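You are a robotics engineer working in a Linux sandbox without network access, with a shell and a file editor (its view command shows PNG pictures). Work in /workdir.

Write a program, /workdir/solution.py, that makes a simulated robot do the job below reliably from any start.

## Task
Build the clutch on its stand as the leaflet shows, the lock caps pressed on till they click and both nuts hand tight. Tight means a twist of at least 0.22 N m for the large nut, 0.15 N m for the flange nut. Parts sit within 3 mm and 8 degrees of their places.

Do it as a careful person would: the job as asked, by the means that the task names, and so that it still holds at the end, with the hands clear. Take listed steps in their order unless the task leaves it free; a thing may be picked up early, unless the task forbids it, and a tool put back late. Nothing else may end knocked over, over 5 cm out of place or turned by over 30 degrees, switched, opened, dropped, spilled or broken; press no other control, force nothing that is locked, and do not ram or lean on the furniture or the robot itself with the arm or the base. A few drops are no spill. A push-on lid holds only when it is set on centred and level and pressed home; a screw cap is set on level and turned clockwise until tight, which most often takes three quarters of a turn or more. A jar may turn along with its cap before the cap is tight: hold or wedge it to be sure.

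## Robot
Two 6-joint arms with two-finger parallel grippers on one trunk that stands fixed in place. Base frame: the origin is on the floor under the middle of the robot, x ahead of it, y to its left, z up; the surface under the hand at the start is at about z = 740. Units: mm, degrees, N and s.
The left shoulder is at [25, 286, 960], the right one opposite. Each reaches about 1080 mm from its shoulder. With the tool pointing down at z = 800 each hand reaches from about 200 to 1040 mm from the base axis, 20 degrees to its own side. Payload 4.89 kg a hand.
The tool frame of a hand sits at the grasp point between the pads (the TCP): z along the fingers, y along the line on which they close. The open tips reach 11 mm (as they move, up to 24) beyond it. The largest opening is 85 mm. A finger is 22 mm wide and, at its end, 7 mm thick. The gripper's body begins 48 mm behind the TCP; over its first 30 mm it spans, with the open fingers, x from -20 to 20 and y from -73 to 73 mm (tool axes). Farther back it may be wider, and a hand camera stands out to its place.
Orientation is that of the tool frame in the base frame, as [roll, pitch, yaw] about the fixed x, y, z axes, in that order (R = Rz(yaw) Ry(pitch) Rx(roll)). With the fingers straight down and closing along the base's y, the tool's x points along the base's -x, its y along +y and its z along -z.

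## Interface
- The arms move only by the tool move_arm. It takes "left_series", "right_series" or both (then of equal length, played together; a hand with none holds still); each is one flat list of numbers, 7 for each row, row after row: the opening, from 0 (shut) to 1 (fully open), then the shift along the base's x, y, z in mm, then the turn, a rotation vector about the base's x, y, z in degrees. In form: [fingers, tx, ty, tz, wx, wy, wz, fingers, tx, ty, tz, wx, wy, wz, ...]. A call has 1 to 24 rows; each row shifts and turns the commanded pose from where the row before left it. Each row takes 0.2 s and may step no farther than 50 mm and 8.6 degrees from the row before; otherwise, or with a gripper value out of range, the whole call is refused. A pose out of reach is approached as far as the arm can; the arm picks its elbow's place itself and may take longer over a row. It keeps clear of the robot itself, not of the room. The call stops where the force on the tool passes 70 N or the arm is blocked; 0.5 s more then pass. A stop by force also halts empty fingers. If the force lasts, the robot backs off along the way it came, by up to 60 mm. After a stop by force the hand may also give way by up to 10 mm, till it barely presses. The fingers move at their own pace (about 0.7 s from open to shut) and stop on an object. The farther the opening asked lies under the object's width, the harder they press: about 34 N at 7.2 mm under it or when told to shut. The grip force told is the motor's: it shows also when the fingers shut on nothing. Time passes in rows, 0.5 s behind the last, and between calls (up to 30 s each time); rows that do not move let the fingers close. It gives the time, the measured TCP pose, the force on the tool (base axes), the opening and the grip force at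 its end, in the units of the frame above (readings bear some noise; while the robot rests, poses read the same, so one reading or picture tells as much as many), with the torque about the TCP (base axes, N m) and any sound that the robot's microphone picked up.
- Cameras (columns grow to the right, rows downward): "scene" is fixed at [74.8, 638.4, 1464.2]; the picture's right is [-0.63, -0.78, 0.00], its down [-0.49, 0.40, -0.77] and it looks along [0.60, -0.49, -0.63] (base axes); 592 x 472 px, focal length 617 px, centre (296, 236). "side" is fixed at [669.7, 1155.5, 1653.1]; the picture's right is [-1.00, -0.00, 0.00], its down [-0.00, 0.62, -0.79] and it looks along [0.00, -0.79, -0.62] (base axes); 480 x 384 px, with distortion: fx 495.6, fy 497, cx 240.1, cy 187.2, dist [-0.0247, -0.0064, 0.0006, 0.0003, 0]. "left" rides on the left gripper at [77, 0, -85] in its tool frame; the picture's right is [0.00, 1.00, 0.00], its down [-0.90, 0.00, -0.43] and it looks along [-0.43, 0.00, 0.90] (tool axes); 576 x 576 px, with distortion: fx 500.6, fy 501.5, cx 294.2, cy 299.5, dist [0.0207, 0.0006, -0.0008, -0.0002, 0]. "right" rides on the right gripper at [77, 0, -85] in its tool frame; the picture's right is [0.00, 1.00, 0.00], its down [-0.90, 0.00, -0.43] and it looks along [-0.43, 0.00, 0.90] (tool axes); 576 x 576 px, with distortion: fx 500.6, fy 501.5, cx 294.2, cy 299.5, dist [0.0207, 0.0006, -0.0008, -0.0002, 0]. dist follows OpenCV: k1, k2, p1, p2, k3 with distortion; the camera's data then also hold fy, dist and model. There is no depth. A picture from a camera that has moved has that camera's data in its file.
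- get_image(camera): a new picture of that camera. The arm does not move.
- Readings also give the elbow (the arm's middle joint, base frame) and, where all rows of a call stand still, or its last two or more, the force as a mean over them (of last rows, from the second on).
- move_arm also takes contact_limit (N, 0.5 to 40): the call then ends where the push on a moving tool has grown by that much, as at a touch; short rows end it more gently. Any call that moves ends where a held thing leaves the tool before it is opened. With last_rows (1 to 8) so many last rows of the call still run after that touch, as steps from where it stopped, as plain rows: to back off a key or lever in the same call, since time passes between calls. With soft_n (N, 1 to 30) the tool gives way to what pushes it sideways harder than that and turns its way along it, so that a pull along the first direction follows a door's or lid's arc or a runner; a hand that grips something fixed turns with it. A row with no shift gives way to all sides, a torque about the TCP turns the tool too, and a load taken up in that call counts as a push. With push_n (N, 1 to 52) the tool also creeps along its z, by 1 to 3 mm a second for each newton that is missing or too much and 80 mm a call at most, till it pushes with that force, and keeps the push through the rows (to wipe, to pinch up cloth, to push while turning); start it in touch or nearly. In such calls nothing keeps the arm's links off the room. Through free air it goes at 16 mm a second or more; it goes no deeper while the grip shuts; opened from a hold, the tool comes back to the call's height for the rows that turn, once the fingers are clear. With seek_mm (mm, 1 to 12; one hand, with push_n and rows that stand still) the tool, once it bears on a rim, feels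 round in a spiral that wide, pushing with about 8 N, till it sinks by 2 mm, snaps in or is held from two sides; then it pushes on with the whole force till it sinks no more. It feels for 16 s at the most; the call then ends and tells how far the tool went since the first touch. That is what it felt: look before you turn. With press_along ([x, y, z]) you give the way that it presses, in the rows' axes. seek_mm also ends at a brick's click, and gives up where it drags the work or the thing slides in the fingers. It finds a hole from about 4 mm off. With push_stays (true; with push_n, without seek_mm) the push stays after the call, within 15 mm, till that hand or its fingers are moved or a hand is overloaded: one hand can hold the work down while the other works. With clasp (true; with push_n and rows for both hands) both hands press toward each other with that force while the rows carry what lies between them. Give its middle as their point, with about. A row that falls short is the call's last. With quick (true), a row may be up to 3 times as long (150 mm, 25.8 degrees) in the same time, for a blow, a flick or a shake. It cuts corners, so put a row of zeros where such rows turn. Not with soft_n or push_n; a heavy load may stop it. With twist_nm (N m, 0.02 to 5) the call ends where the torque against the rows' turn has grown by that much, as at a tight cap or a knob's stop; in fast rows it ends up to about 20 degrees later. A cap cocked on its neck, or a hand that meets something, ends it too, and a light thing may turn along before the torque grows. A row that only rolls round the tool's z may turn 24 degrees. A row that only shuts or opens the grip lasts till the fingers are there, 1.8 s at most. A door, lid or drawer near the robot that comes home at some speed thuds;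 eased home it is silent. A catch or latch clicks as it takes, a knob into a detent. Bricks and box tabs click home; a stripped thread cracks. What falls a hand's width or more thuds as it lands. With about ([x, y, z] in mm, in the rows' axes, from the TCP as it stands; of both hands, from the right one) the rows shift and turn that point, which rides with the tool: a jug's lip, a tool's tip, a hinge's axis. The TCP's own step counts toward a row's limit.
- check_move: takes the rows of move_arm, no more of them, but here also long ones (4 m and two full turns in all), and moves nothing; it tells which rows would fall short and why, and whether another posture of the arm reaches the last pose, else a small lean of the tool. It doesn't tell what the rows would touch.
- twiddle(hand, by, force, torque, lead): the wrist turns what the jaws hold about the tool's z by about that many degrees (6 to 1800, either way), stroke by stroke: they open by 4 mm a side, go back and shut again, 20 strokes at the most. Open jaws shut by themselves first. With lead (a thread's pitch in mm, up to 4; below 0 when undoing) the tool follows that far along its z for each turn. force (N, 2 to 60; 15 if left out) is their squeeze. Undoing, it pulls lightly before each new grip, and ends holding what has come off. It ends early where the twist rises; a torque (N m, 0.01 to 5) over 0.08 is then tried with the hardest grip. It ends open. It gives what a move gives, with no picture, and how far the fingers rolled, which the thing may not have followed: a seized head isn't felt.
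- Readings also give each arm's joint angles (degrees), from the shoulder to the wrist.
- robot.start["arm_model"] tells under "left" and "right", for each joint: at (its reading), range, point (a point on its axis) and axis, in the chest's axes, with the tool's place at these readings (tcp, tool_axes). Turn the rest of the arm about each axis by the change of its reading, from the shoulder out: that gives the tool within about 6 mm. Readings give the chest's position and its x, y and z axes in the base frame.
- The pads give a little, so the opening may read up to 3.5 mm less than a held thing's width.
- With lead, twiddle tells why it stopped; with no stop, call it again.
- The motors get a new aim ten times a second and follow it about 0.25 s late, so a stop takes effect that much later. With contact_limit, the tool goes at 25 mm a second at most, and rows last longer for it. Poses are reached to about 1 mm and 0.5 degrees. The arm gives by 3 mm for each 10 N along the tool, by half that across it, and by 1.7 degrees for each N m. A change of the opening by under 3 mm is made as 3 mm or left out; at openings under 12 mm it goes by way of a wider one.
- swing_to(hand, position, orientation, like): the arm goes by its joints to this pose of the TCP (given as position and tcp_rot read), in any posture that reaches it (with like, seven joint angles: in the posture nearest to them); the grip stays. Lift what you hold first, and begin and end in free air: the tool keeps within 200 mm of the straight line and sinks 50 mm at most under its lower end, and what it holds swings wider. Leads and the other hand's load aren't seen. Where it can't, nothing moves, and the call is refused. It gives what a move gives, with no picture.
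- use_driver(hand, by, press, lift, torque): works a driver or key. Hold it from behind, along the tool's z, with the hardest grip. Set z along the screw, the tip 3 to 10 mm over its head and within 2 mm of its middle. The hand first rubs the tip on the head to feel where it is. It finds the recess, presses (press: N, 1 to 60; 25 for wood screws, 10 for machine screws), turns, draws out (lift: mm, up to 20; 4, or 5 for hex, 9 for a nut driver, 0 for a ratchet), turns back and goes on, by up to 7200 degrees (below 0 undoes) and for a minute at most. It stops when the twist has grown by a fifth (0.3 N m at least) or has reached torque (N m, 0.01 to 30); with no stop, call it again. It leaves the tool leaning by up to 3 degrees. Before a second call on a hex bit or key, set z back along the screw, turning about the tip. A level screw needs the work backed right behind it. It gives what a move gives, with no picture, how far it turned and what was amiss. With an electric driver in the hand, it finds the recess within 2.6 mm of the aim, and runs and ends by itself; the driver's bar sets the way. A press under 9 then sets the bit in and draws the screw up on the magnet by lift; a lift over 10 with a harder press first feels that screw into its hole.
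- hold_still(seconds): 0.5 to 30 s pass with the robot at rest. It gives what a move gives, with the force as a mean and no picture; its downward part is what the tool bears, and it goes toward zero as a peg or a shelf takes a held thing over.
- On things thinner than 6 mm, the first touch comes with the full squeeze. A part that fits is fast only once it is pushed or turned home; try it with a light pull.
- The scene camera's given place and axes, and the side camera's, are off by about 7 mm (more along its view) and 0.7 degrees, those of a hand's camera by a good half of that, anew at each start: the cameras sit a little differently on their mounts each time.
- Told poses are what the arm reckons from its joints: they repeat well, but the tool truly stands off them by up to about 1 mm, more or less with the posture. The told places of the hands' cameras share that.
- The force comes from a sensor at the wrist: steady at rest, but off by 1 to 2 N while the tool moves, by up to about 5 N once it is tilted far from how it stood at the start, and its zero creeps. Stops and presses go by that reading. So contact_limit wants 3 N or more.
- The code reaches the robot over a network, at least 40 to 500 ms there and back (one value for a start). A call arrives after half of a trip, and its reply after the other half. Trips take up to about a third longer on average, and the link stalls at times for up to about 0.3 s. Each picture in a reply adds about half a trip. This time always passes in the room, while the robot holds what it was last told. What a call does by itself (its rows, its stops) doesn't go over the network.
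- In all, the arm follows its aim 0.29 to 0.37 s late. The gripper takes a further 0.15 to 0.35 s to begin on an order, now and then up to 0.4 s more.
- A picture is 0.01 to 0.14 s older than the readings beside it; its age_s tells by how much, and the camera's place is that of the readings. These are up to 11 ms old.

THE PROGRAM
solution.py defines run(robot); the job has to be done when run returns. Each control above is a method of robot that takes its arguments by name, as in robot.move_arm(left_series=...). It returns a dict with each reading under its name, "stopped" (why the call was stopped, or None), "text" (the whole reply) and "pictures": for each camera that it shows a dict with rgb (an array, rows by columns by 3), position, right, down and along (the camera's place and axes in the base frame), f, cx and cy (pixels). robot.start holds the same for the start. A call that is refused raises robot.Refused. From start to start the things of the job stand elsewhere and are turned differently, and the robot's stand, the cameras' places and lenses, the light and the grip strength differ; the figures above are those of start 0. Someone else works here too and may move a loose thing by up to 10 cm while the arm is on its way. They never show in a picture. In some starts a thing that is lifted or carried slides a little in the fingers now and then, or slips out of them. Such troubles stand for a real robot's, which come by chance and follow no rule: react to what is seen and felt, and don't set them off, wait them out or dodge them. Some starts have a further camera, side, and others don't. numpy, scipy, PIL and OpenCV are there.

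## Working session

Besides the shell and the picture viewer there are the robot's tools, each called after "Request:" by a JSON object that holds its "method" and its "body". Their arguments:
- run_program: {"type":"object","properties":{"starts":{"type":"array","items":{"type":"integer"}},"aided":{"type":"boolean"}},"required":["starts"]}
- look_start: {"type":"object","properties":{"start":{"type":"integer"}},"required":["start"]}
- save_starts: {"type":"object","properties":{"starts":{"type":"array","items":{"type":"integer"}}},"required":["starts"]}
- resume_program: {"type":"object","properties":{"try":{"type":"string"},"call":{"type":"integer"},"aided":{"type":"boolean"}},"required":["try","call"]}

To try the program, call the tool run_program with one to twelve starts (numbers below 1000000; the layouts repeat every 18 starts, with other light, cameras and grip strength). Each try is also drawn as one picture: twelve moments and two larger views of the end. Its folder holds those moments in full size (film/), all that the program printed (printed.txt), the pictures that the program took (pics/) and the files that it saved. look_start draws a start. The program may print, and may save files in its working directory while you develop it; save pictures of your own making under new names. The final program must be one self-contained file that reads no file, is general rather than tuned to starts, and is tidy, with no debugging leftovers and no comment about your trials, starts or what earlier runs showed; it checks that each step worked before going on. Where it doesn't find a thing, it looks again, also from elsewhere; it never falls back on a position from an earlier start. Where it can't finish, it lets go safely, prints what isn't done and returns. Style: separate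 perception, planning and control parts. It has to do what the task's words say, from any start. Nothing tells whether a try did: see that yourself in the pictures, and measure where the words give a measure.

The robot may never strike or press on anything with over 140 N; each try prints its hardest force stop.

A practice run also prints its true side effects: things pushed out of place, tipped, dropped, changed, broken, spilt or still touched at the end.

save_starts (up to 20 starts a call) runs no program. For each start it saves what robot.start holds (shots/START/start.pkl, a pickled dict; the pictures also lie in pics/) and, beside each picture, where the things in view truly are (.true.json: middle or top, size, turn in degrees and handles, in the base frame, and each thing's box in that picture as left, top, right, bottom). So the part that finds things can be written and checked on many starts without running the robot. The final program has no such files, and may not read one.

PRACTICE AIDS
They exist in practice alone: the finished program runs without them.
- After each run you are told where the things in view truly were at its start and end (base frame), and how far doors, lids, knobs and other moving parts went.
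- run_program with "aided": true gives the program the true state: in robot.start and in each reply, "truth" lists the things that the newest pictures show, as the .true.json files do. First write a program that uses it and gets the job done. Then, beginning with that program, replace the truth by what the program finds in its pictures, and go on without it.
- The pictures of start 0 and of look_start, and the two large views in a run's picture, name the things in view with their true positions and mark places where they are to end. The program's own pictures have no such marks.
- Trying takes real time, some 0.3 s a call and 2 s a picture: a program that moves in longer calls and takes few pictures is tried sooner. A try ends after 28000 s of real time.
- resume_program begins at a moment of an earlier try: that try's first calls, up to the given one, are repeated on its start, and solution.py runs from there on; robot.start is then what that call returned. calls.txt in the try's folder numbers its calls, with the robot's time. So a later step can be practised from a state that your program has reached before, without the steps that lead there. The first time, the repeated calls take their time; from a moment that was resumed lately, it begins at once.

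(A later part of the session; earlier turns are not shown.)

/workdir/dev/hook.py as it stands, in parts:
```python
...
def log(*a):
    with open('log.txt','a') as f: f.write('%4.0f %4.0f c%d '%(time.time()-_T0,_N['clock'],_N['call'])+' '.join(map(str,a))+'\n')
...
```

```bash
cd /workdir; cat > dev/lg.sh <<'E'
#!/bin/bash
# compact log
sed -E "s/stopped in row ([0-9]+) \((left|right) hand\): /STOP\1 /; s/the force on the tool changed.*/force/; s/the torque grew.*/twist/; s/'the (left|right) tool went since the first touch'/went/; s/ +/ /g; s/^ ?[0-9]+ //; s/'contact_limit'/cl/; s/\[ /[/g" /workdir/runs/$1/log.txt | grep -v -E "taken w|>> done" | cut -c1-${W:-150}
E
chmod +x dev/lg.sh; dev/lg.sh 024_start3 | grep -v -E "track|twist_nm.*w 3[89]" ; ls runs/024_start3 | grep -v pkl
```

```text
46 c24 board shoe parts board c(700.0 -379.8 750.54) yaw 0.0 tilt 0.0 s 0.63 mount [4.25 -2.42 -4.12] offset [0. 0. 0.] bias [-0.36 0.01 0.52] 
shoe 0.84; shoe 0.75; shoe 0.47; spring 0.59; spring 0.58; spring 0.44; damper 0.75; damper 0.73; damper 0.71; lock cap 0.75; lock cap 0.72; lock cap 
108 c49 board drum parts board c(700.9 216.2 752.79) yaw 1.2 tilt 0.0 s 0.60 mount [2.76 -1.38 4.77] offset [0.21 -0.63 -0.97] bias [-0.22 -0.68 0.45]
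shoe 0.84; shoe 0.75; shoe 0.47; spring 0.59; spring 0.58; spring 0.44; damper 0.75; damper 0.73; damper 0.71; lock cap 0.75; lock cap 0.72; lock cap 
108 c49 STEP 0 drive plate
126 c53 rec [51, 53] drive plate c(784.9 145.8 776.24) yaw 1.3 tilt 0.0 s 0.70 d [0.07 -0.05 0.11] gap -3.8
126 c53 take drive plate w 9 gap 10 cost 0.4 spare 3.0 lean 5 yaw 14 held [-0.27 43.5 15.41]
138 c59 hold 59 s 0.70 moved [0.04 0.01 -0.05] [0.05 -0.15 0.12] w 8.6
145 c63 hold 63 s 0.59 moved [0.55 0.06 -0.11] [0.09 -0.65 -0.69] w 8.6
152 c65 inserted [0.77 0.08 4.03] F [0.2 0.2 -2.6]
162 c71 rec [69, 71] drive plate c(789.0 -57.0 787.72) yaw 74.7 tilt 0.0 s 0.76 d [-0.09 -0.57 -0.22] gap -59.5
162 c71 STEP 1 large nut
173 c75 rec [73, 75] large nut c(684.4 304.8 752.55) yaw 41.2 tilt 0.0 s 0.87 d [0.31 0.05 -0.71] gap -0.7
173 c75 take large nut w 39 gap 10 cost 0.1 spare 3.5 lean 0 yaw -19 held [-0. 0. 20.34]
187 c81 hold 81 s 0.80 moved [-0.12 -0.05 -0. ] [0. -0. -0.37] w 38.9
197 c86 hold 86 s 0.82 moved [-0.13 -0.12 -0. ] [-0. -0. 0.79] w 38.9
204 c88 inserted [0.06 0.48 7.91] F [-1.1 1.7 2.6]
312 c129 send {} p [789.42 -56.64 802.29] roll 144.7 F [0.8 0.1 -0.5] T [0.16 -0.05 -0.32] w 39.6 
314 c130 send {} p [789.32 -56.44 802.39] roll 143.8 F [-0.6 -0.1 0.2] T [-0.05 0. -0.29] w 39.2 
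315 c131 send {} p [789.12 -56.44 802.39] roll 143.5 F [3.5 2.9 0. ] T [0.24 -0.03 -0.06] w 39.2 
316 c132 send {} p [789.22 -56.34 802.39] roll 143.2 F [2.2 1.6 0. ] T [0.06 0.11 0.07] w 39.2 
318 c133 send {} p [789.22 -56.44 802.49] roll 143.0 F [3.7 1.8 0. ] T [-0.25 0.19 0.13] w 38.9 
319 c134 send {} p [789.32 -56.44 802.49] roll 142.8 F [-0.2 0.7 2.6] T [0.21 0.01 0.23] w 38.9 
321 c135 send {} p [789.32 -56.54 802.39] roll 142.6 F [2.7 1.5 2.1] T [-0.1 -0.12 0.45] w 38.9 
321 c135 >> tight at 0.44 N m
333 c141 rec [139, 141] drive plate c(789.1 -56.4 787.83) yaw 105.9 tilt 0.0 s 0.71 d [-0.1 0.72 0.1 ] gap -59.4
333 c141 rec [139, 141] large nut c(789.2 -56.7 781.32) yaw 118.3 tilt 0.0 s 0.84 d [-0.07 -0.15 -0.63] gap -56.8
333 c141 STEP 2 damper
349 c146 rec [144, 146] damper c(823.5 -480.0 754.50) yaw -166.6 tilt 0.0 s 0.76 d [-0.22 0.16 0.5 ] gap 0.3
349 c146 take damper w 12 gap 10 cost 0.0 spare 4.0 lean 0 yaw -17 held [0.01 -0. 21.5 ]
362 c152 hold 152 s 0.69 moved [-0.24 0.07 0. ] [0. 0. -0.] w 11.5
371 c156 hold 156 s 0.60 moved [-0.01 -0.01 0. ] [-0. 0. 0.] w 11.5
376 c159 send {cl: 6} p [777.46 -15.21 812.68] roll 41.2 F [-0.4 -0.3 -0.3] T [0.02 -0.07 -0.01] w 11.9 STOP6 force
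382 c160 send {'push_n': 10, 'seek_mm': 2.5} p [777.06 -15.71 802.58] roll 41.3 F [1.1 0.8 1. ] T [-0.03 -0.03 -0.01] w 11.9 STOP4 it sank and bears a
382 c160 inserted [0.03 0.19 -0.95] F [1.1 0.8 1. ]
393 c166 rec [164, 166] damper c(777.0 -15.0 782.90) yaw -160.5 tilt 0.0 s 0.78 d [-0.18 -0.22 -0.05] gap -11.3
393 c166 STEP 3 damper
403 c170 rec [168, 170] damper c(831.4 -331.8 754.91) yaw 143.4 tilt 0.0 s 0.78 d [-0.15 0.09 0.62] gap 0.7
403 c170 take damper w 12 gap 10 cost 0.0 spare 4.0 lean 0 yaw -7 held [0.01 0. 21.5 ]
416 c176 hold 176 s 0.61 moved [-0.98 0.09 -0. ] [0. 0. -0.] w 11.9
424 c180 hold 180 s 0.64 moved [-0.04 0.14 0. ] [0. 0. -0.] w 11.9
428 c183 send {cl: 6} p [758.26 -86.91 814.78] roll 0.0 F [-0.4 0.9 -0.6] T [-0.07 -0.08 0. ] w 11.9 STOP6 force
436 c184 send {'push_n': 10, 'seek_mm': 2.5} p [758.86 -86.81 804.08] roll -0.2 F [-0.8 -0.7 0.8] T [-0.01 -0.06 0. ] w 11.9 STOP4 it sank and bears a
436 c184 inserted [0.53 0.42 -0.83] F [-0.8 -0.7 0.8]
446 c190 rec [188, 190] damper c(759.2 -87.2 782.82) yaw 178.1 tilt 0.0 s 0.80 d [0.22 0.14 -0.12] gap -11.4
446 c190 STEP 4 damper
456 c194 rec [192, 194] damper c(606.2 -246.8 754.91) yaw 117.4 tilt 0.0 s 0.75 d [-0.16 -0.01 0.86] gap 0.7
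456 c194 take damper w 12 gap 10 cost 0.0 spare 4.0 lean 0 yaw -3 held [0.01 0.01 21.5 ]
467 c200 hold 200 s 0.61 moved [-0.23 -0.04 0. ] [-0. 0. 0.] w 11.9
475 c204 hold 204 s 0.63 moved [-0.01 0. 0. ] [-0. 0. -0.] w 11.5
480 c207 send {cl: 6} p [831.56 -67.21 814.48] roll 0.6 F [-0.2 0.2 -0.1] T [-0.05 -0.04 -0.01] w 11.5 STOP6 force
486 c208 send {'push_n': 10, 'seek_mm': 2.5} p [830.56 -67.01 803.88] roll 0.6 F [0.3 0.8 0.7] T [-0.01 -0.08 -0.01] w 11.9 STOP4 it sank and bears ag
486 c208 inserted [0.05 0.35 -0.56] F [0.3 0.8 0.7]
496 c214 rec [212, 214] damper c(830.5 -66.6 782.86) yaw -144.3 tilt 0.0 s 0.78 d [-0.39 0.12 -0.09] gap -11.4
496 c214 STEP 5 shoe
506 c218 rec [216, 218] shoe c(533.8 -400.5 759.03) yaw 164.9 tilt 18.5 s 0.85 d [0.2 0.13 0.48] gap 1.4
506 c218 take shoe w 31 gap 10 cost 1.5 spare 1.5 lean 19 yaw 75 held [0.57 -3.8 21.02]
520 c224 hold 224 s 0.75 moved [0.19 0.04 -0.44] [0.45 0.32 -1.25] w 31.7
528 c228 hold 228 s 0.76 moved [0.16 0.05 -0.11] [-0.78 0.05 0.09] w 31.7
533 c230 inserted [-0.04 -0.32 5.81] F [-0.2 0.5 -1.6]
543 c236 rec [234, 236] shoe c(753.7 -62.0 790.78) yaw -171.9 tilt 0.0 s 0.82 d [-0.13 0.01 0.63] gap 1.0
543 c236 STEP 6 shoe
554 c240 rec [238, 240] shoe c(780.6 -392.4 762.68) yaw -63.0 tilt 0.0 s 0.80 d [-0.06 -0.28 -0.06] gap 1.3
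554 c240 take shoe w 31 gap 10 cost 0.5 spare 1.5 lean 5 yaw 27 held [-1.02 3.8 21.04]
565 c246 hold 246 s 0.83 moved [-0.27 0.05 0.11] [0.73 -0.1 -0.01] w 31.7
573 c250 hold 250 s 0.81 moved [0. -0.01 0.03] [0.1 0.03 -0.03] w 31.7
577 c252 inserted [0.48 0.23 4.27] F [-0.5 0.2 -1.3]
588 c258 rec [256, 258] shoe c(811.0 -83.4 790.30) yaw -51.6 tilt 0.0 s 0.82 d [-0.4 0.34 0.15] gap 0.5
588 c258 STEP 7 shoe
600 c262 rec [260, 262] shoe c(754.7 -530.5 760.79) yaw 16.9 tilt 10.7 s 0.78 d [0.05 0.11 0.09] gap 0.8
600 c262 take shoe w 31 gap 10 cost 0.5 spare 1.5 lean 3 yaw -73 held [-0.33 -3.79 20.79]
611 c268 hold 268 s 0.77 moved [-0.09 0.12 0.23] [1.24 -0.48 2.61] w 31.7
620 c272 hold 272 s 0.75 moved [0.24 0.02 -0.25] [-0.41 0.06 -0.04] w 31.7
624 c274 inserted [-0.32 0.27 6.23] F [-1. 0.4 -1.4]
635 c280 rec [278, 280] shoe c(801.8 -23.6 790.39) yaw 68.1 tilt 0.0 s 0.83 d [0.23 -0.27 0.25] gap 0.6
635 c280 STEP 8 spring
646 c284 rec [282, 284] spring c(590.5 -303.9 753.01) yaw 45.3 tilt 14.6 s 0.64 d [0.04 0.45 -0.26] gap 0.3
646 c284 take spring w 46 gap 10 cost 0.3 spare 1.5 lean 0 yaw -45 held [0. 0. 18.34]
658 c290 hold 290 s 0.53 moved [-0.17 0.09 0. ] [-0. 0. -0.02] w 46.4
668 c294 hold 294 s 0.54 moved [-0.34 -0.03 0. ] [0. 0. -0.56] w 46.4
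671 c296 inserted [0.17 -0.18 0.45] F [-0.7 0.1 2.9]
682 c302 rec [300, 302] spring c(779.6 -79.8 799.03) yaw -22.2 tilt 0.0 s 0.65 d [-0.16 -0.02 0.68] gap 17.8
682 c302 STEP 9 spring
692 c306 rec [304, 306] spring c(761.3 -290.0 753.69) yaw -0.7 tilt 1.1 s 0.65 d [-0.39 -0.15 1.05] gap 0.7
692 c306 take spring w 46 gap 10 cost 0.7 spare 1.5 lean 1 yaw 89 held [-0. 0. 18.34]
703 c312 hold 312 s 0.48 moved [0.4 -0.01 0. ] [-0. -0. 0.34] w 46.1
712 c316 hold 316 s 0.57 moved [-0.14 0.04 0. ] [-0. -0. -0.13] w 46.1
715 c318 inserted [0. 0.28 0.93] F [-0.7 0.1 3.4]
725 c324 rec [322, 324] spring c(814.7 -52.2 798.92) yaw 99.0 tilt 0.0 s 0.62 d [0.35 0.32 0.57] gap 17.7
725 c324 STEP 10 spring
737 c328 rec [326, 328] spring c(682.3 -508.8 753.51) yaw 171.8 tilt 0.0 s 0.60 d [-0.03 0.03 0.53] gap 0.8
737 c328 take spring w 46 gap 10 cost 0.5 spare 1.5 lean 0 yaw -98 held [0. 0. 18.34]
748 c334 hold 334 s 0.61 moved [-0.25 -0.07 0. ] [0. -0. -1.05] w 46.1
757 c338 hold 338 s 0.63 moved [-0.04 -0.02 0. ] [-0. -0. -0.1] w 46.1
760 c340 inserted [-0.62 0.27 0.81] F [-0.9 -0.2 2.5]
772 c346 rec [344, 346] spring c(773.1 -35.8 798.69) yaw -142.6 tilt 0.0 s 0.63 d [-0.24 0.56 0.34] gap 17.5
772 c346 STEP 11 retaining ring
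786 c351 rec [349, 351] retaining ring c(568.1 331.5 752.23) yaw 10.3 tilt 8.9 s 0.69 d [-1.78 0.35 0.99] gap -9.1
786 c351 take retaining ring w 2 gap 10 cost 0.7 spare 2.5 lean 9 yaw 40 held [-0. 51. 22.83]
797 c357 hold 357 s 0.70 moved [-1.55 0.05 -0.03] [0.05 0.01 1.6 ] w 2.5
806 c361 hold 361 s 0.67 moved [0.03 -0.06 1.32] [1.41 0.12 -0.08] w 2.9
810 c363 inserted [0.77 0.22 -0.54] F [0.8 -0.1 -0.7]
821 c369 rec [367, 369] retaining ring c(789.8 -56.3 798.33) yaw 148.9 tilt 0.0 s 0.70 d [0.56 0.04 -0.51] gap -39.8
821 c369 STEP 12 lock cap
836 c374 rec [372, 374] lock cap c(588.3 -515.0 752.57) yaw 95.7 tilt 0.0 s 0.75 d [-0.19 0.02 -0.1 ] gap 0.3
836 c374 take lock cap w 12 gap 10 cost 0.0 spare 0.8 lean 0 yaw -24 held [0. 0.01 24.2 ]
850 c380 hold 380 s 0.67 moved [-0.35 0.05 0. ] [0. -0. -0.] w 11.9
859 c384 hold 384 s 0.59 moved [-0. 0.05 0. ] [-0. -0. -0.] w 11.9
864 c387 inserted [0.19 0.37 4.04] F [-0.2 -0.2 1.9]
874 c393 rec [391, 393] lock cap c(751.8 -33.8 801.14) yaw -125.9 tilt 0.0 s 0.75 d [-0.27 -0.07 1. ] gap -4.8
883 c396 send {'push_n': 16} p [753.26 -34.71 828.28] roll 39.7 F [-4.6 -2.6 16.1] T [-0.01 0.1 0.02] w 0.0 {'heard': 'snap'}
892 c401 rec [399, 401] lock cap c(751.8 -33.7 799.69) yaw -124.9 tilt 0.0 s 0.77 d [-0.02 0.11 -0.45] gap -6.2
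892 c401 STEP 13 lock cap
902 c405 rec [403, 405] lock cap c(862.5 -238.9 743.27) yaw 162.8 tilt 0.0 s 0.68 d [-0.03 0.04 -0.1 ] gap -0.4
902 c405 take lock cap w 12 gap 10 cost 0.8 spare 0.8 lean 0 yaw 28 held [3.01 0.01 24.2 ]
914 c411 hold 411 s 0.54 moved [-0.34 0.02 -0. ] [0. -0. -0.] w 11.5
921 c415 hold 415 s 0.64 moved [-0.01 0.04 0. ] [0. -0. -0.] w 11.5
926 c418 inserted [-0.08 0.3 4.21] F [-0.1 -0.4 2.6]
936 c424 rec [422, 424] lock cap c(788.4 -99.8 800.74) yaw -158.4 tilt 0.0 s 0.76 d [0.09 0.03 0.6 ] gap -5.2
946 c427 send {'push_n': 16} p [788.56 -97.91 828.58] roll -15.2 F [-4.4 -2. 16.6] T [-0.01 0.13 0. ] w 0.0 {'heard': 'snap'}
955 c432 rec [430, 432] lock cap c(788.3 -99.7 799.78) yaw -148.2 tilt 0.0 s 0.76 d [-0.06 -0.02 -0.36] gap -6.1
955 c432 STEP 14 lock cap
965 c436 rec [434, 436] lock cap c(671.6 -332.9 752.08) yaw -122.4 tilt 0.0 s 0.68 d [0.3 -0.01 -0.16] gap -0.2
965 c436 take lock cap w 12 gap 10 cost 0.0 spare 0.8 lean 0 yaw -2 held [0. -0.01 24.2 ]
976 c442 hold 442 s 0.61 moved [-0.22 0.05 0. ] [0. -0. -0.] w 11.5
984 c446 hold 446 s 0.61 moved [-0. 0.02 0. ] [0. -0. -0.] w 11.5
988 c449 inserted [0.26 -0.54 5.08] F [-0.2 -0.9 2.3]
999 c455 rec [453, 455] lock cap c(827.3 -34.9 800.83) yaw -160.3 tilt 0.0 s 0.73 d [0.13 0.2 0.69] gap -5.1
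1012 c459 send {'push_n': 16} p [826.36 -35.11 828.68] roll -78.3 F [-4.4 -2.7 15.2] T [0.04 0.1 0.02] w 0.0 {'heard': 'snap'}
1022 c464 rec [462, 464] lock cap c(827.3 -35.2 799.97) yaw 149.1 tilt 0.0 s 0.73 d [0.04 -0.03 -0.18] gap -6.0
1022 c464 STEP 15 spacer
1037 c469 rec [467, 469] spacer c(678.4 110.5 755.31) yaw 169.3 tilt 0.0 s 0.71 d [-0.02 -0.01 -0.1 ] gap -4.1
1037 c469 take spacer w 20 gap 10 cost 0.0 spare 5.0 lean 0 yaw -11 held [0. 0. 22.34]
1049 c475 hold 475 s 0.67 moved [-0.32 -0.09 0. ] [-0. -0. 0.] w 19.4
1056 c479 hold 479 s 0.66 moved [0.02 -0.02 0. ] [0. -0. 0.] w 19.4
1063 c482 inserted [0.1 -0.1 5.56] F [0.4 0.2 -0.9]
1074 c488 rec [486, 488] spacer c(789.6 -56.4 793.72) yaw 124.1 tilt 0.0 s 0.68 d [-0.05 0.09 -0.42] gap -46.4
1074 c488 STEP 16 drum
1085 c492 rec [490, 492] drum c(781.7 289.8 770.57) yaw 31.3 tilt 0.0 s 0.76 d [0.05 -0.14 -0.07] gap 0.1
1085 c492 take drum w 26 gap 10 cost 0.0 spare 2.0 lean 0 yaw 1 held [0. -0. 37.28]
1097 c498 hold 498 s 0.73 moved [0.13 -0.04 0.09] [-0.22 0.51 0.08] w 25.9
1104 c502 hold 502 s 0.77 moved [-0.02 0. -0.08] [-0.1 -0.12 -0.02] w 25.9
1109 c504 inserted [0.17 -0.16 0.11] F [0.4 -1.1 -5.6]
1120 c510 rec [508, 510] drum c(789.5 -56.4 797.49) yaw 15.9 tilt 0.0 s 0.81 d [0.08 0.17 -0.11] gap -57.9
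1120 c510 STEP 17 washer
1131 c514 rec [512, 514] washer c(602.3 173.8 760.13) yaw -175.8 tilt 0.0 s 0.77 d [0.33 -0.9 0.36] gap -3.3
1131 c514 take washer w 26 gap 10 cost 0.0 spare 2.8 lean 0 yaw -11 held [0. -0. 21.03]
1142 c520 hold 520 s 0.75 moved [-0.26 0.01 -0. ] [-0. -0. -0.] w 25.6
1150 c524 hold 524 s 0.73 moved [0.02 -0.06 -0. ] [-0. -0. 0.] w 25.6
1155 c527 inserted [-0.09 0.25 0.06] F [0.8 0.2 1.1]
1166 c533 rec [531, 533] washer c(788.9 -56.1 821.67) yaw 157.6 tilt 0.0 s 0.85 d [-0.41 0.29 -0.28] gap -13.0
1166 c533 STEP 18 flange nut
1176 c537 rec [535, 537] flange nut c(556.9 193.6 754.25) yaw 20.6 tilt 0.0 s 0.71 d [0.1 -0.09 -0.71] gap -0.5
1176 c537 take flange nut w 19 gap 10 cost 0.2 spare 5.0 lean 0 yaw -39 held [-0. 0. 21.88]
1187 c543 hold 543 s 0.79 moved [-0.35 -0.09 -0. ] [-0. -0. 0.63] w 18.7
1198 c548 hold 548 s 0.78 moved [-0.06 -0.05 0. ] [0. -0. -0.3] w 18.7
1202 c551 inserted [-0.01 0.12 7.97] F [0.5 -0.4 2.8]
1207 c552 send {'push_n': 5, 'twist_nm': 0.144} p [790.12 -56.34 858.99] roll -154.6 F [2.7 0.1 3.1] T [0.2 0.14 0. ] w 18.7 
1221 c557 send {'push_n': 5, 'twist_nm': 0.144} p [789.62 -56.74 857.39] roll -155.0 F [-0.7 -0.1 3.5] T [-0.14 -0.04 0. ] w 19.1 
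1234 c562 send {'push_n': 5, 'twist_nm': 0.144} p [789.72 -56.64 855.79] roll -155.0 F [-1.4 -0.3 4.7] T [0.05 0.1 0.01] w 18.7 
1248 c567 send {'push_n': 5, 'twist_nm': 0.144} p [789.52 -56.74 854.59] roll -154.9 F [-1.2 -0.2 4.9] T [0.07 0.17 0.01] w 18.7 
1261 c572 send {'push_n': 5, 'twist_nm': 0.144} p [789.82 -56.64 853.79] roll -154.7 F [-2. -0.1 5.7] T [0.09 0.17 0.01] w 19.1 
1275 c577 send {'push_n': 5, 'twist_nm': 0.144} p [789.22 -56.64 851.29] roll -155.2 F [-0.7 0.6 5.3] T [0.07 0.1 0. ] w 19.1 
1288 c582 send {'push_n': 5, 'twist_nm': 0.144} p [789.02 -56.64 850.49] roll -132.2 F [1.5 -0.7 0.3] T [0.08 0.12 -0.19] w 18.7 STOP20 twist
1297 c587 send {} p [789.32 -56.94 850.29] roll 107.7 F [0.1 -0.5 0. ] T [0.12 0.01 0.05] w 18.7 
1298 c588 send {} p [789.32 -56.94 850.29] roll 107.3 F [0.5 -0.2 0.1] T [0.08 0.1 0.05] w 18.7 
1300 c589 send {} p [789.32 -56.94 850.29] roll 106.9 F [0.8 -0.3 -0.2] T [0.08 0.08 0.07] w 18.7 
1301 c590 send {} p [789.32 -56.94 850.29] roll 106.4 F [0.8 -0.1 -0.3] T [0.06 0.12 0.1 ] w 18.7 
1302 c591 send {} p [789.32 -56.94 850.29] roll 105.9 F [0.3 -0.3 0. ] T [0.1 0.07 0.06] w 18.7 
1304 c592 send {} p [789.32 -56.94 850.29] roll 105.4 F [0.5 -0.7 -0.2] T [0.08 0.08 0.08] w 18.7 
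1305 c593 send {} p [789.32 -56.94 850.29] roll 105.0 F [0.6 -0.7 -0.1] T [0.06 0.1 0.07] w 18.7 
1307 c594 send {} p [789.32 -56.94 850.29] roll 104.5 F [-0.1 -0.6 0. ] T [0.01 0.06 0.09] w 18.7 
1308 c595 send {} p [789.32 -56.94 850.29] roll 103.9 F [0.8 0.4 0. ] T [0.11 0.08 0.09] w 18.7 
1310 c596 send {} p [789.32 -56.94 850.29] roll 103.5 F [0.8 -0.2 -0.4] T [0.03 0.04 0.09] w 18.7 
1311 c597 send {} p [789.32 -56.94 850.29] roll 103.0 F [0.9 -0.6 0. ] T [0.11 0.11 0.09] w 18.7 
1312 c598 send {} p [789.32 -56.94 850.29] roll 102.5 F [0.3 -0.7 0. ] T [0.14 0.02 0.09] w 18.7 
1314 c599 send {} p [789.32 -56.94 850.29] roll 101.9 F [0.3 0. 0.2] T [-0.02 0.15 0.1 ] w 18.7 
1315 c600 send {} p [789.32 -56.84 850.29] roll 101.5 F [0.4 -0.1 0. ] T [0.05 0.09 0.12] w 18.7 
1317 c601 send {} p [789.32 -56.84 850.29] roll 101.0 F [0.8 -0.6 -0.2] T [0.12 0.01 0.09] w 19.1 
1318 c602 send {} p [789.32 -56.84 850.29] roll 100.5 F [0.4 -0.7 -0.3] T [0.11 -0.04 0.12] w 19.1 
1320 c603 send {} p [789.32 -56.84 850.29] roll 99.9 F [0.7 -0.4 0. ] T [0.05 0.08 0.14] w 19.1 
1321 c604 send {} p [789.32 -56.84 850.29] roll 99.5 F [0.1 -0.5 -0.2] T [0.04 0.1 0.16] w 19.1 
1323 c605 send {} p [789.32 -56.84 850.29] roll 98.8 F [0.9 -0.6 -0.2] T [0.15 -0.04 0.11] w 19.1 
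1324 c606 send {} p [789.32 -56.84 850.29] roll 98.4 F [-0.4 0. 0.2] T [0. 0.12 0.16] w 19.1 
1326 c607 send {} p [789.32 -56.84 850.29] roll 97.9 F [1.2 -0.9 -0.4] T [0.2 0.02 0.11] w 19.1 
1327 c608 send {} p [789.32 -56.84 850.29] roll 97.4 F [-0.4 -0.3 0.4] T [0. 0.11 0.15] w 19.1 
1328 c609 send {} p [789.32 -56.84 850.29] roll 96.6 F [0.2 -0.4 0.3] T [0.11 0.13 0.17] w 19.1 
1330 c610 send {} p [789.32 -56.84 850.29] roll 96.3 F [0.5 -1. -0.3] T [0.11 0.18 0.12] w 19.1 
1331 c611 send {} p [789.32 -56.84 850.29] roll 95.9 F [0.5 -0.1 0. ] T [0.09 0.21 0.19] w 19.1 
1333 c612 send {} p [789.32 -56.84 850.29] roll 95.5 F [-0.1 -0.7 0.2] T [0.18 0.1 0.14] w 19.1 
1334 c613 send {} p [789.32 -56.84 850.29] roll 95.0 F [1.3 0. -0.4] T [0.11 0.1 0.15] w 19.1 
1336 c614 send {} p [789.32 -56.84 850.29] roll 94.3 F [-0.1 0.1 0. ] T [0.03 0.06 0.18] w 19.1 
1337 c615 send {} p [789.32 -56.84 850.29] roll 93.9 F [1.8 -0.5 -0.4] T [0.15 0.1 0.15] w 19.1 
1338 c616 send {} p [789.32 -56.84 850.29] roll 93.2 F [0.2 0.3 -0.3] T [0.01 0.14 0.22] w 19.1 
1338 c616 >> tight at 0.24 N m
1350 c622 rec [620, 622] flange nut c(789.4 -56.4 829.80) yaw 10.2 tilt 0.0 s 0.79 d [-0.12 0.03 -0.35] gap -9.8
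1357 c623 >> the clutch is built
1357 c623 END 05:43:42
calls.txt
film
film.png
log.txt
pics
printed.txt
solution.py
```

View /workdir/runs/024_start3/film.png

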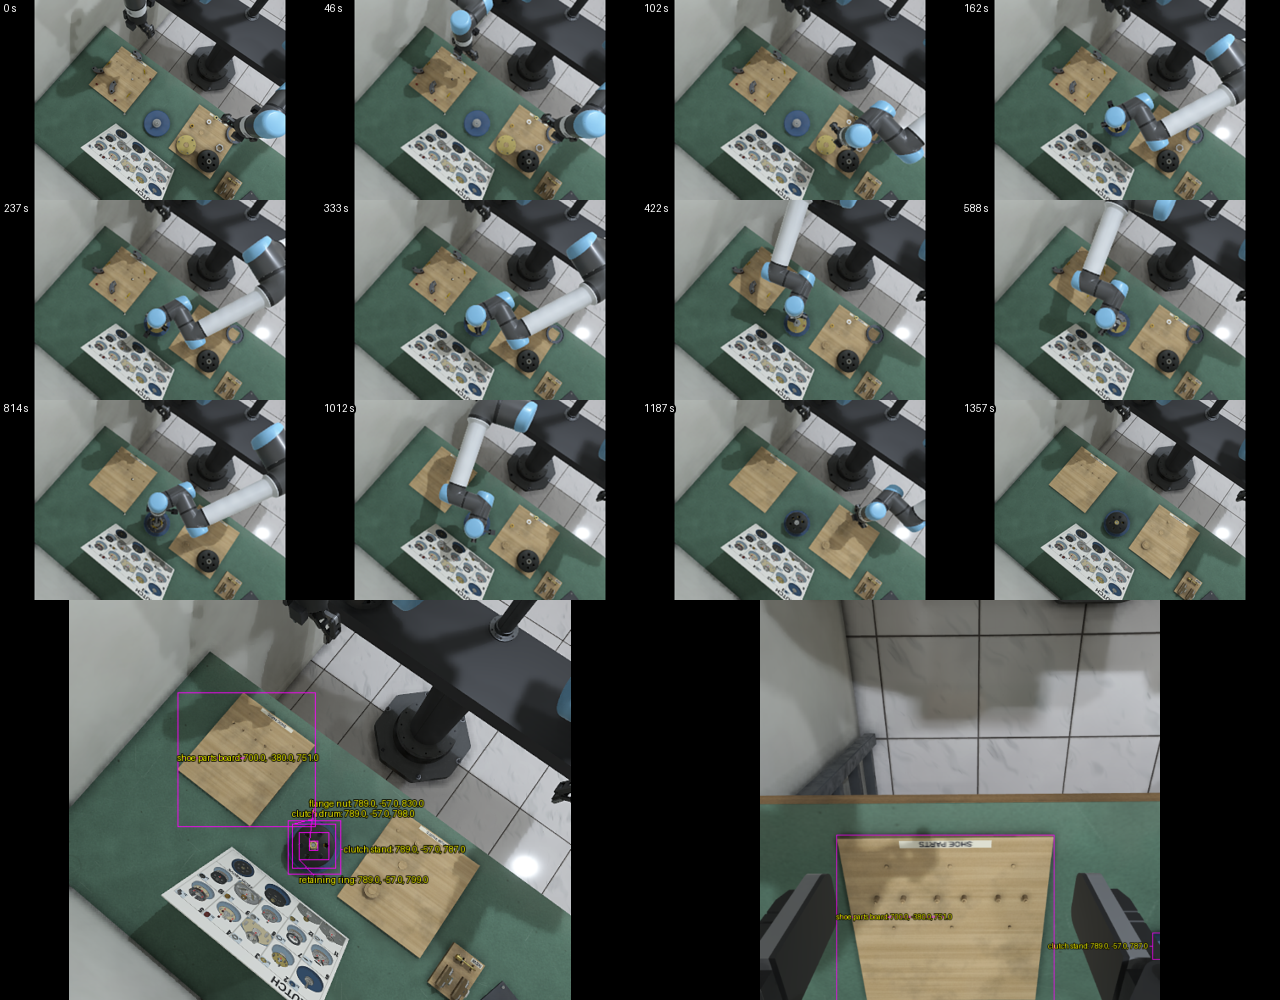

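```bash
cd /workdir; dev/lg.sh 024_start7 | grep -B3 -A7 "not where"; dev/lg.sh 024_start7 | grep -E "seek|twist$" | cut -c1-140; echo; dev/lg.sh 024_start14 | grep -v -E "track|twist_nm.*w [0-9.]+ $|send \{\}" | sed -n '5,400p' | awk '/STEP 11/{exit} {print}'
```

```text
387 c185 STEP 4 damper
396 c189 rec [187, 189] damper c(636.3 -259.8 745.72) yaw -113.3 tilt 0.0 s 0.74 d [0.13 -0.03 -0.01] gap -0.2
396 c189 take damper w 12 gap 10 cost 0.0 spare 4.0 lean 0 yaw 7 held [0.01 -0.01 21.5 ]
400 c191 >> the damper is not where it was
410 c196 track [0.16 0.16] -0.03
410 c196 rec [194, 196] damper c(842.5 9.5 775.11) yaw 154.0 tilt 90.0 s 0.00 d [3.71 -1.67 -8.12] gap -7.5
420 c200 rec [198, 200] damper c(640.9 -265.1 748.76) yaw -4.1 tilt 90.0 s 0.00 d [4.6 -5.25 3.04] gap 2.8
428 c204 rec [202, 204] damper c(637.4 -192.2 745.77) yaw -5.4 tilt 0.0 s 0.72 d [0.06 0.03 -0.33] gap -0.2
428 c204 take damper w 12 gap 10 cost 0.0 spare 4.0 lean 0 yaw 10 held [-0.01 -0. 21.5 ]
440 c210 hold 210 s 0.52 moved [-1.15 0.08 -0. ] [0. 0. 0.] w 11.5
447 c214 hold 214 s 0.68 moved [-0.02 0.06 0. ] [0. 0. 0.] w 11.5
271 c123 send {'push_n': 5, 'twist_nm': 0.198} p [798.15 23.23 802.2 ] roll 78.9 F [2. -0.1 -0.7] T [-0.15 -0.22 -0.51] w 39.1 STOP7 twist
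377 c179 send {'push_n': 10, 'seek_mm': 2.5} p [766.58 -7.2 803.72] roll -6.7 F [0.3 -1.6 0.6] T [0.16 0.12 -0.01] w 11.5 STOP4 it sank and 
502 c240 send {'push_n': 10, 'seek_mm': 2.5} p [756.48 17.2 812.92] roll 74.9 F [-0.4 -1.4 1. ] T [0.08 0.04 0. ] w 31.6 STOP4 it sank and b
1194 c590 send {'push_n': 5, 'twist_nm': 0.144} p [798.35 23.13 850.8 ] roll -139.7 F [-0.8 -0.6 -0.4] T [0.12 -0.08 -0.18] w 18.9 STOP20 tw

105 c49 STEP 0 drive plate
120 c53 rec [51, 53] drive plate c(779.1 217.9 776.17) yaw -2.1 tilt 0.0 s 0.70 d [0.27 0.21 -0.46] gap -4.0
120 c53 take drive plate w 9 gap 10 cost 0.1 spare 3.0 lean 0 yaw 11 held [-0. 43.5 15.39]
132 c59 hold 59 s 0.74 moved [0.05 0.19 -0.31] [0.11 0.26 0.21] w 8.6
140 c63 hold 63 s 0.67 moved [0.4 0.06 -0.27] [-0.1 -0.77 -0.47] w 8.6
147 c65 inserted [-0.46 -0.23 4.06] F [0.8 0. -2.2]
158 c71 rec [69, 71] drive plate c(807.9 -5.4 787.85) yaw 89.7 tilt 0.0 s 0.76 d [-0.02 -0.07 -0.25] gap -59.5
158 c71 STEP 1 large nut
168 c75 rec [73, 75] large nut c(633.0 275.9 752.80) yaw 26.2 tilt 0.0 s 0.91 d [0.29 -0.09 -0.3 ] gap -0.6
168 c75 take large nut w 39 gap 10 cost 0.2 spare 3.5 lean 0 yaw 26 held [0. -0. 20.34]
179 c81 hold 81 s 0.82 moved [-0.19 0.1 -0. ] [0. -0. -0.38] w 38.9
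187 c85 hold 85 s 0.83 moved [-0.03 0.01 -0. ] [-0. -0. 0.16] w 38.9
194 c87 inserted [-0.42 0.16 7.92] F [-1.9 1.6 1.6]
296 c123 send {'push_n': 5, 'twist_nm': 0.198} p [807.7 -5.41 801.37] roll 64.0 F [-0.9 1.4 1.2] T [-0.08 0. -0.57] w 38.9 STOP8 twist
308 c131 >> tight at 0.53 N m
321 c137 rec [135, 137] drive plate c(808.1 -5.2 787.82) yaw 94.0 tilt 0.0 s 0.72 d [0.12 0.14 -0.03] gap -59.6
321 c137 rec [135, 137] large nut c(807.9 -5.4 781.39) yaw 103.1 tilt 0.0 s 0.85 d [-0.17 -0.14 -0.71] gap -56.9
321 c137 STEP 2 damper
338 c142 rec [140, 142] damper c(778.7 -283.7 754.78) yaw 127.3 tilt 0.0 s 0.79 d [0.03 -0.05 -0.09] gap 0.4
338 c142 take damper w 12 gap 10 cost 0.0 spare 4.0 lean 0 yaw 7 held [0.01 0.01 21.5 ]
351 c148 hold 148 s 0.64 moved [-0.81 0. -0. ] [-0. 0. -0.] w 11.5
359 c152 hold 152 s 0.61 moved [-0.04 -0.02 0. ] [-0. 0. 0.] w 11.5
364 c155 inserted [0.37 0.42 -0.51] F [0.3 -0.3 0.2]
375 c161 rec [159, 161] damper c(805.2 37.5 782.93) yaw 169.6 tilt 0.0 s 0.80 d [-0.11 -0.28 -0.17] gap -11.3
375 c161 STEP 3 damper
385 c165 rec [163, 165] damper c(596.6 -173.8 755.36) yaw 147.9 tilt 0.0 s 0.80 d [-0.24 -0.47 0.97] gap 1.0
385 c165 take damper w 12 gap 10 cost 0.0 spare 4.0 lean 0 yaw 13 held [0.01 0.01 21.5 ]
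395 c171 hold 171 s 0.63 moved [0.03 0.05 0. ] [0. 0. -0.] w 11.2
403 c175 hold 175 s 0.69 moved [-0.03 0.05 0. ] [0. 0. -0.] w 11.2
408 c178 inserted [0.39 -0.01 0.21] F [1.8 2.4 1.9]
419 c184 rec [182, 184] damper c(772.4 -29.4 782.84) yaw -134.2 tilt 0.0 s 0.82 d [-0.08 -0.02 -0.26] gap -11.4
419 c184 STEP 4 damper
430 c188 rec [186, 188] damper c(790.6 -429.6 745.85) yaw 9.0 tilt 0.0 s 0.73 d [0.2 -0.01 -0.28] gap 0.1
430 c188 take damper w 12 gap 10 cost 2.0 spare 4.0 lean 5 yaw -96 held [6. 0.01 21.49]
442 c194 hold 194 s 0.61 moved [-0.12 -0.09 0. ] [-0. 0. 0.11] w 11.2
451 c198 hold 198 s 0.71 moved [0.07 0.04 0. ] [-0. 0. 0.07] w 11.2
456 c201 send {cl: 6} p [849.87 -22.72 814.4 ] roll 1.1 F [1.3 0.8 -0.2] T [0.03 0.07 -0.01] w 11.2 STOP6 force
464 c202 send {'push_n': 10, 'seek_mm': 2.5} p [850.37 -22.22 804.2 ] roll 1.0 F [0.2 -1.2 0.2] T [0.14 0.11 0.01] w 11.5 STOP4 it sank and bears agai
464 c202 inserted [0.74 0.36 -1.35] F [0.2 -1.2 0.2]
475 c208 rec [206, 208] damper c(847.2 -23.9 782.65) yaw 103.7 tilt 0.0 s 0.78 d [0.11 0.17 -0.45] gap -11.6
475 c208 STEP 5 shoe
486 c212 rec [210, 212] shoe c(770.2 -350.1 763.29) yaw 118.0 tilt 0.0 s 0.86 d [-0.13 0.01 0.49] gap 1.8
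486 c212 take shoe w 31 gap 10 cost 0.2 spare 1.5 lean 0 yaw 28 held [0.58 -3.8 21.02]
498 c218 hold 218 s 0.81 moved [0.15 0.14 0.17] [-0.07 -0.19 0.98] w 31.7
507 c222 hold 222 s 0.80 moved [-0.19 -0.01 0.23] [-0.03 -0.03 -0.15] w 31.7
511 c224 inserted [-0.19 0.29 5.63] F [0.4 -0.3 -1.8]
522 c230 rec [228, 230] shoe c(772.8 -3.3 790.65) yaw 176.8 tilt 0.0 s 0.83 d [0. 0.34 0.35] gap 0.8
522 c230 STEP 6 shoe
532 c234 rec [232, 234] shoe c(818.4 -229.2 763.07) yaw 100.5 tilt 0.0 s 0.86 d [-0.2 0.12 0.37] gap 1.6
532 c234 >> laying the shoe down anew
532 c234 take shoe w 31 gap 10 cost 0.0 spare 1.5 lean 0 yaw 10 held [0.58 -3.79 21.02]
545 c240 hold 240 s 0.81 moved [0.25 0.1 -0.27] [0.16 0.13 0.15] w 31.7
549 c242 >> the shoe has slipped from the fingers
562 c248 rec [246, 248] shoe c(813.1 -35.7 796.30) yaw -67.5 tilt 0.0 s 0.03 d [-11.56 1.07 6. ] gap 6.5
572 c252 rec [250, 252] shoe c(788.5 -148.5 762.96) yaw 55.4 tilt 0.0 s 0.86 d [-0.04 -0.14 -0.07] gap 1.5
572 c252 take shoe w 31 gap 10 cost 1.0 spare 1.5 lean 0 yaw 145 held [-0.58 3.8 21.02]
588 c258 hold 258 s 0.79 moved [-0.16 -0.05 0.17] [0. -0.4 0.21] w 31.7
597 c262 hold 262 s 0.84 moved [0.3 0.08 -0.18] [0.1 -0.02 0.19] w 31.7
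602 c264 inserted [0.22 0.01 5.99] F [1. -0.3 -2.2]
613 c270 rec [268, 270] shoe c(824.6 -36.7 790.91) yaw -63.6 tilt 0.0 s 0.83 d [-0.21 -0.07 0.61] gap 1.1
613 c270 STEP 7 shoe
624 c274 rec [272, 274] shoe c(821.8 -231.0 762.93) yaw 102.7 tilt 0.0 s 0.85 d [0.12 0.02 -0.01] gap 1.4
624 c274 take shoe w 31 gap 10 cost 0.1 spare 1.5 lean 0 yaw 13 held [0.57 -3.8 21.02]
633 c280 hold 280 s 0.82 moved [0.72 0.13 -0.28] [0.18 0.14 2.21] w 31.3
641 c284 hold 284 s 0.82 moved [-0.02 -0.01 0.09] [0.01 -0.09 -0.05] w 31.3
646 c286 inserted [-0.16 -0.15 6.07] F [0. 0.2 -2. ]
657 c292 rec [290, 292] shoe c(827.6 24.7 790.58) yaw 56.3 tilt 0.0 s 0.85 d [0.4 -0.16 0.28] gap 0.8
657 c292 STEP 8 spring
670 c296 rec [294, 296] spring c(561.5 -417.6 753.35) yaw 160.9 tilt 0.0 s 0.75 d [-0.33 0.24 0.27] gap 0.5
670 c296 take spring w 46 gap 10 cost 0.6 spare 1.5 lean 0 yaw -109 held [0. 0. 18.34]
680 c302 hold 302 s 0.61 moved [0.01 -0.09 0. ] [0. -0. -0.14] w 46.1
692 c307 hold 307 s 0.58 moved [0. 0.01 0. ] [-0. -0. -0.21] w 46.1
695 c309 inserted [0.46 -0.14 0.52] F [0.9 0.1 2.6]
707 c315 rec [313, 315] spring c(794.7 -26.6 798.78) yaw 146.6 tilt 0.0 s 0.63 d [0.35 -0.19 0.28] gap 17.6
707 c315 STEP 9 spring
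717 c319 rec [317, 319] spring c(662.4 -302.5 754.33) yaw 132.3 tilt 0.0 s 0.60 d [-0.15 0.01 0.61] gap 1.4
717 c319 take spring w 46 gap 10 cost 1.7 spare 1.5 lean 0 yaw 38 held [4.5 0. 18.35]
732 c325 >> the fingers did not close on the spring
742 c330 rec [328, 330] spring c(830.1 -6.8 792.60) yaw 89.4 tilt 58.7 s 0.19 d [-3.44 -0.24 -5.9 ] gap 9.6
753 c334 rec [332, 334] spring c(660.5 -389.3 754.08) yaw 94.2 tilt 0.0 s 0.63 d [0. 0.1 0.29] gap 1.2
753 c334 take spring w 46 gap 10 cost 0.1 spare 1.5 lean 0 yaw 4 held [-0. 0. 18.34]
767 c340 hold 340 s 0.60 moved [0.61 0.21 0. ] [0. -0. -0.6] w 46.4
775 c344 hold 344 s 0.58 moved [-0.36 -0.05 0. ] [-0. -0. 0.78] w 46.4
779 c346 inserted [-0.03 -0.3 0.97] F [0. 0.2 3.1]
790 c352 rec [350, 352] spring c(834.0 -6.8 798.53) yaw 87.2 tilt 0.0 s 0.63 d [0.46 -0.15 0.03] gap 17.3
790 c352 STEP 10 spring
800 c356 rec [354, 356] spring c(662.9 -305.2 753.88) yaw 137.3 tilt 0.0 s 0.60 d [-0.05 0.01 0.06] gap 1.0
800 c356 take spring w 9 gap 10 cost 1.3 spare 1.5 lean 0 yaw -43 held [0. 0. 20.99]
812 c362 hold 362 s 0.64 moved [0.19 0.04 0. ] [0. 0. 0.22] w 8.6
821 c366 hold 366 s 0.76 moved [-0.02 0.06 0. ] [0. 0. -0.06] w 8.6
825 c368 inserted [-0.24 0.27 1.14] F [0.3 0. 3.5]
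836 c374 rec [372, 374] spring c(796.7 18.0 799.29) yaw 26.4 tilt 0.0 s 0.63 d [-0.16 0.45 0.79] gap 18.1
```

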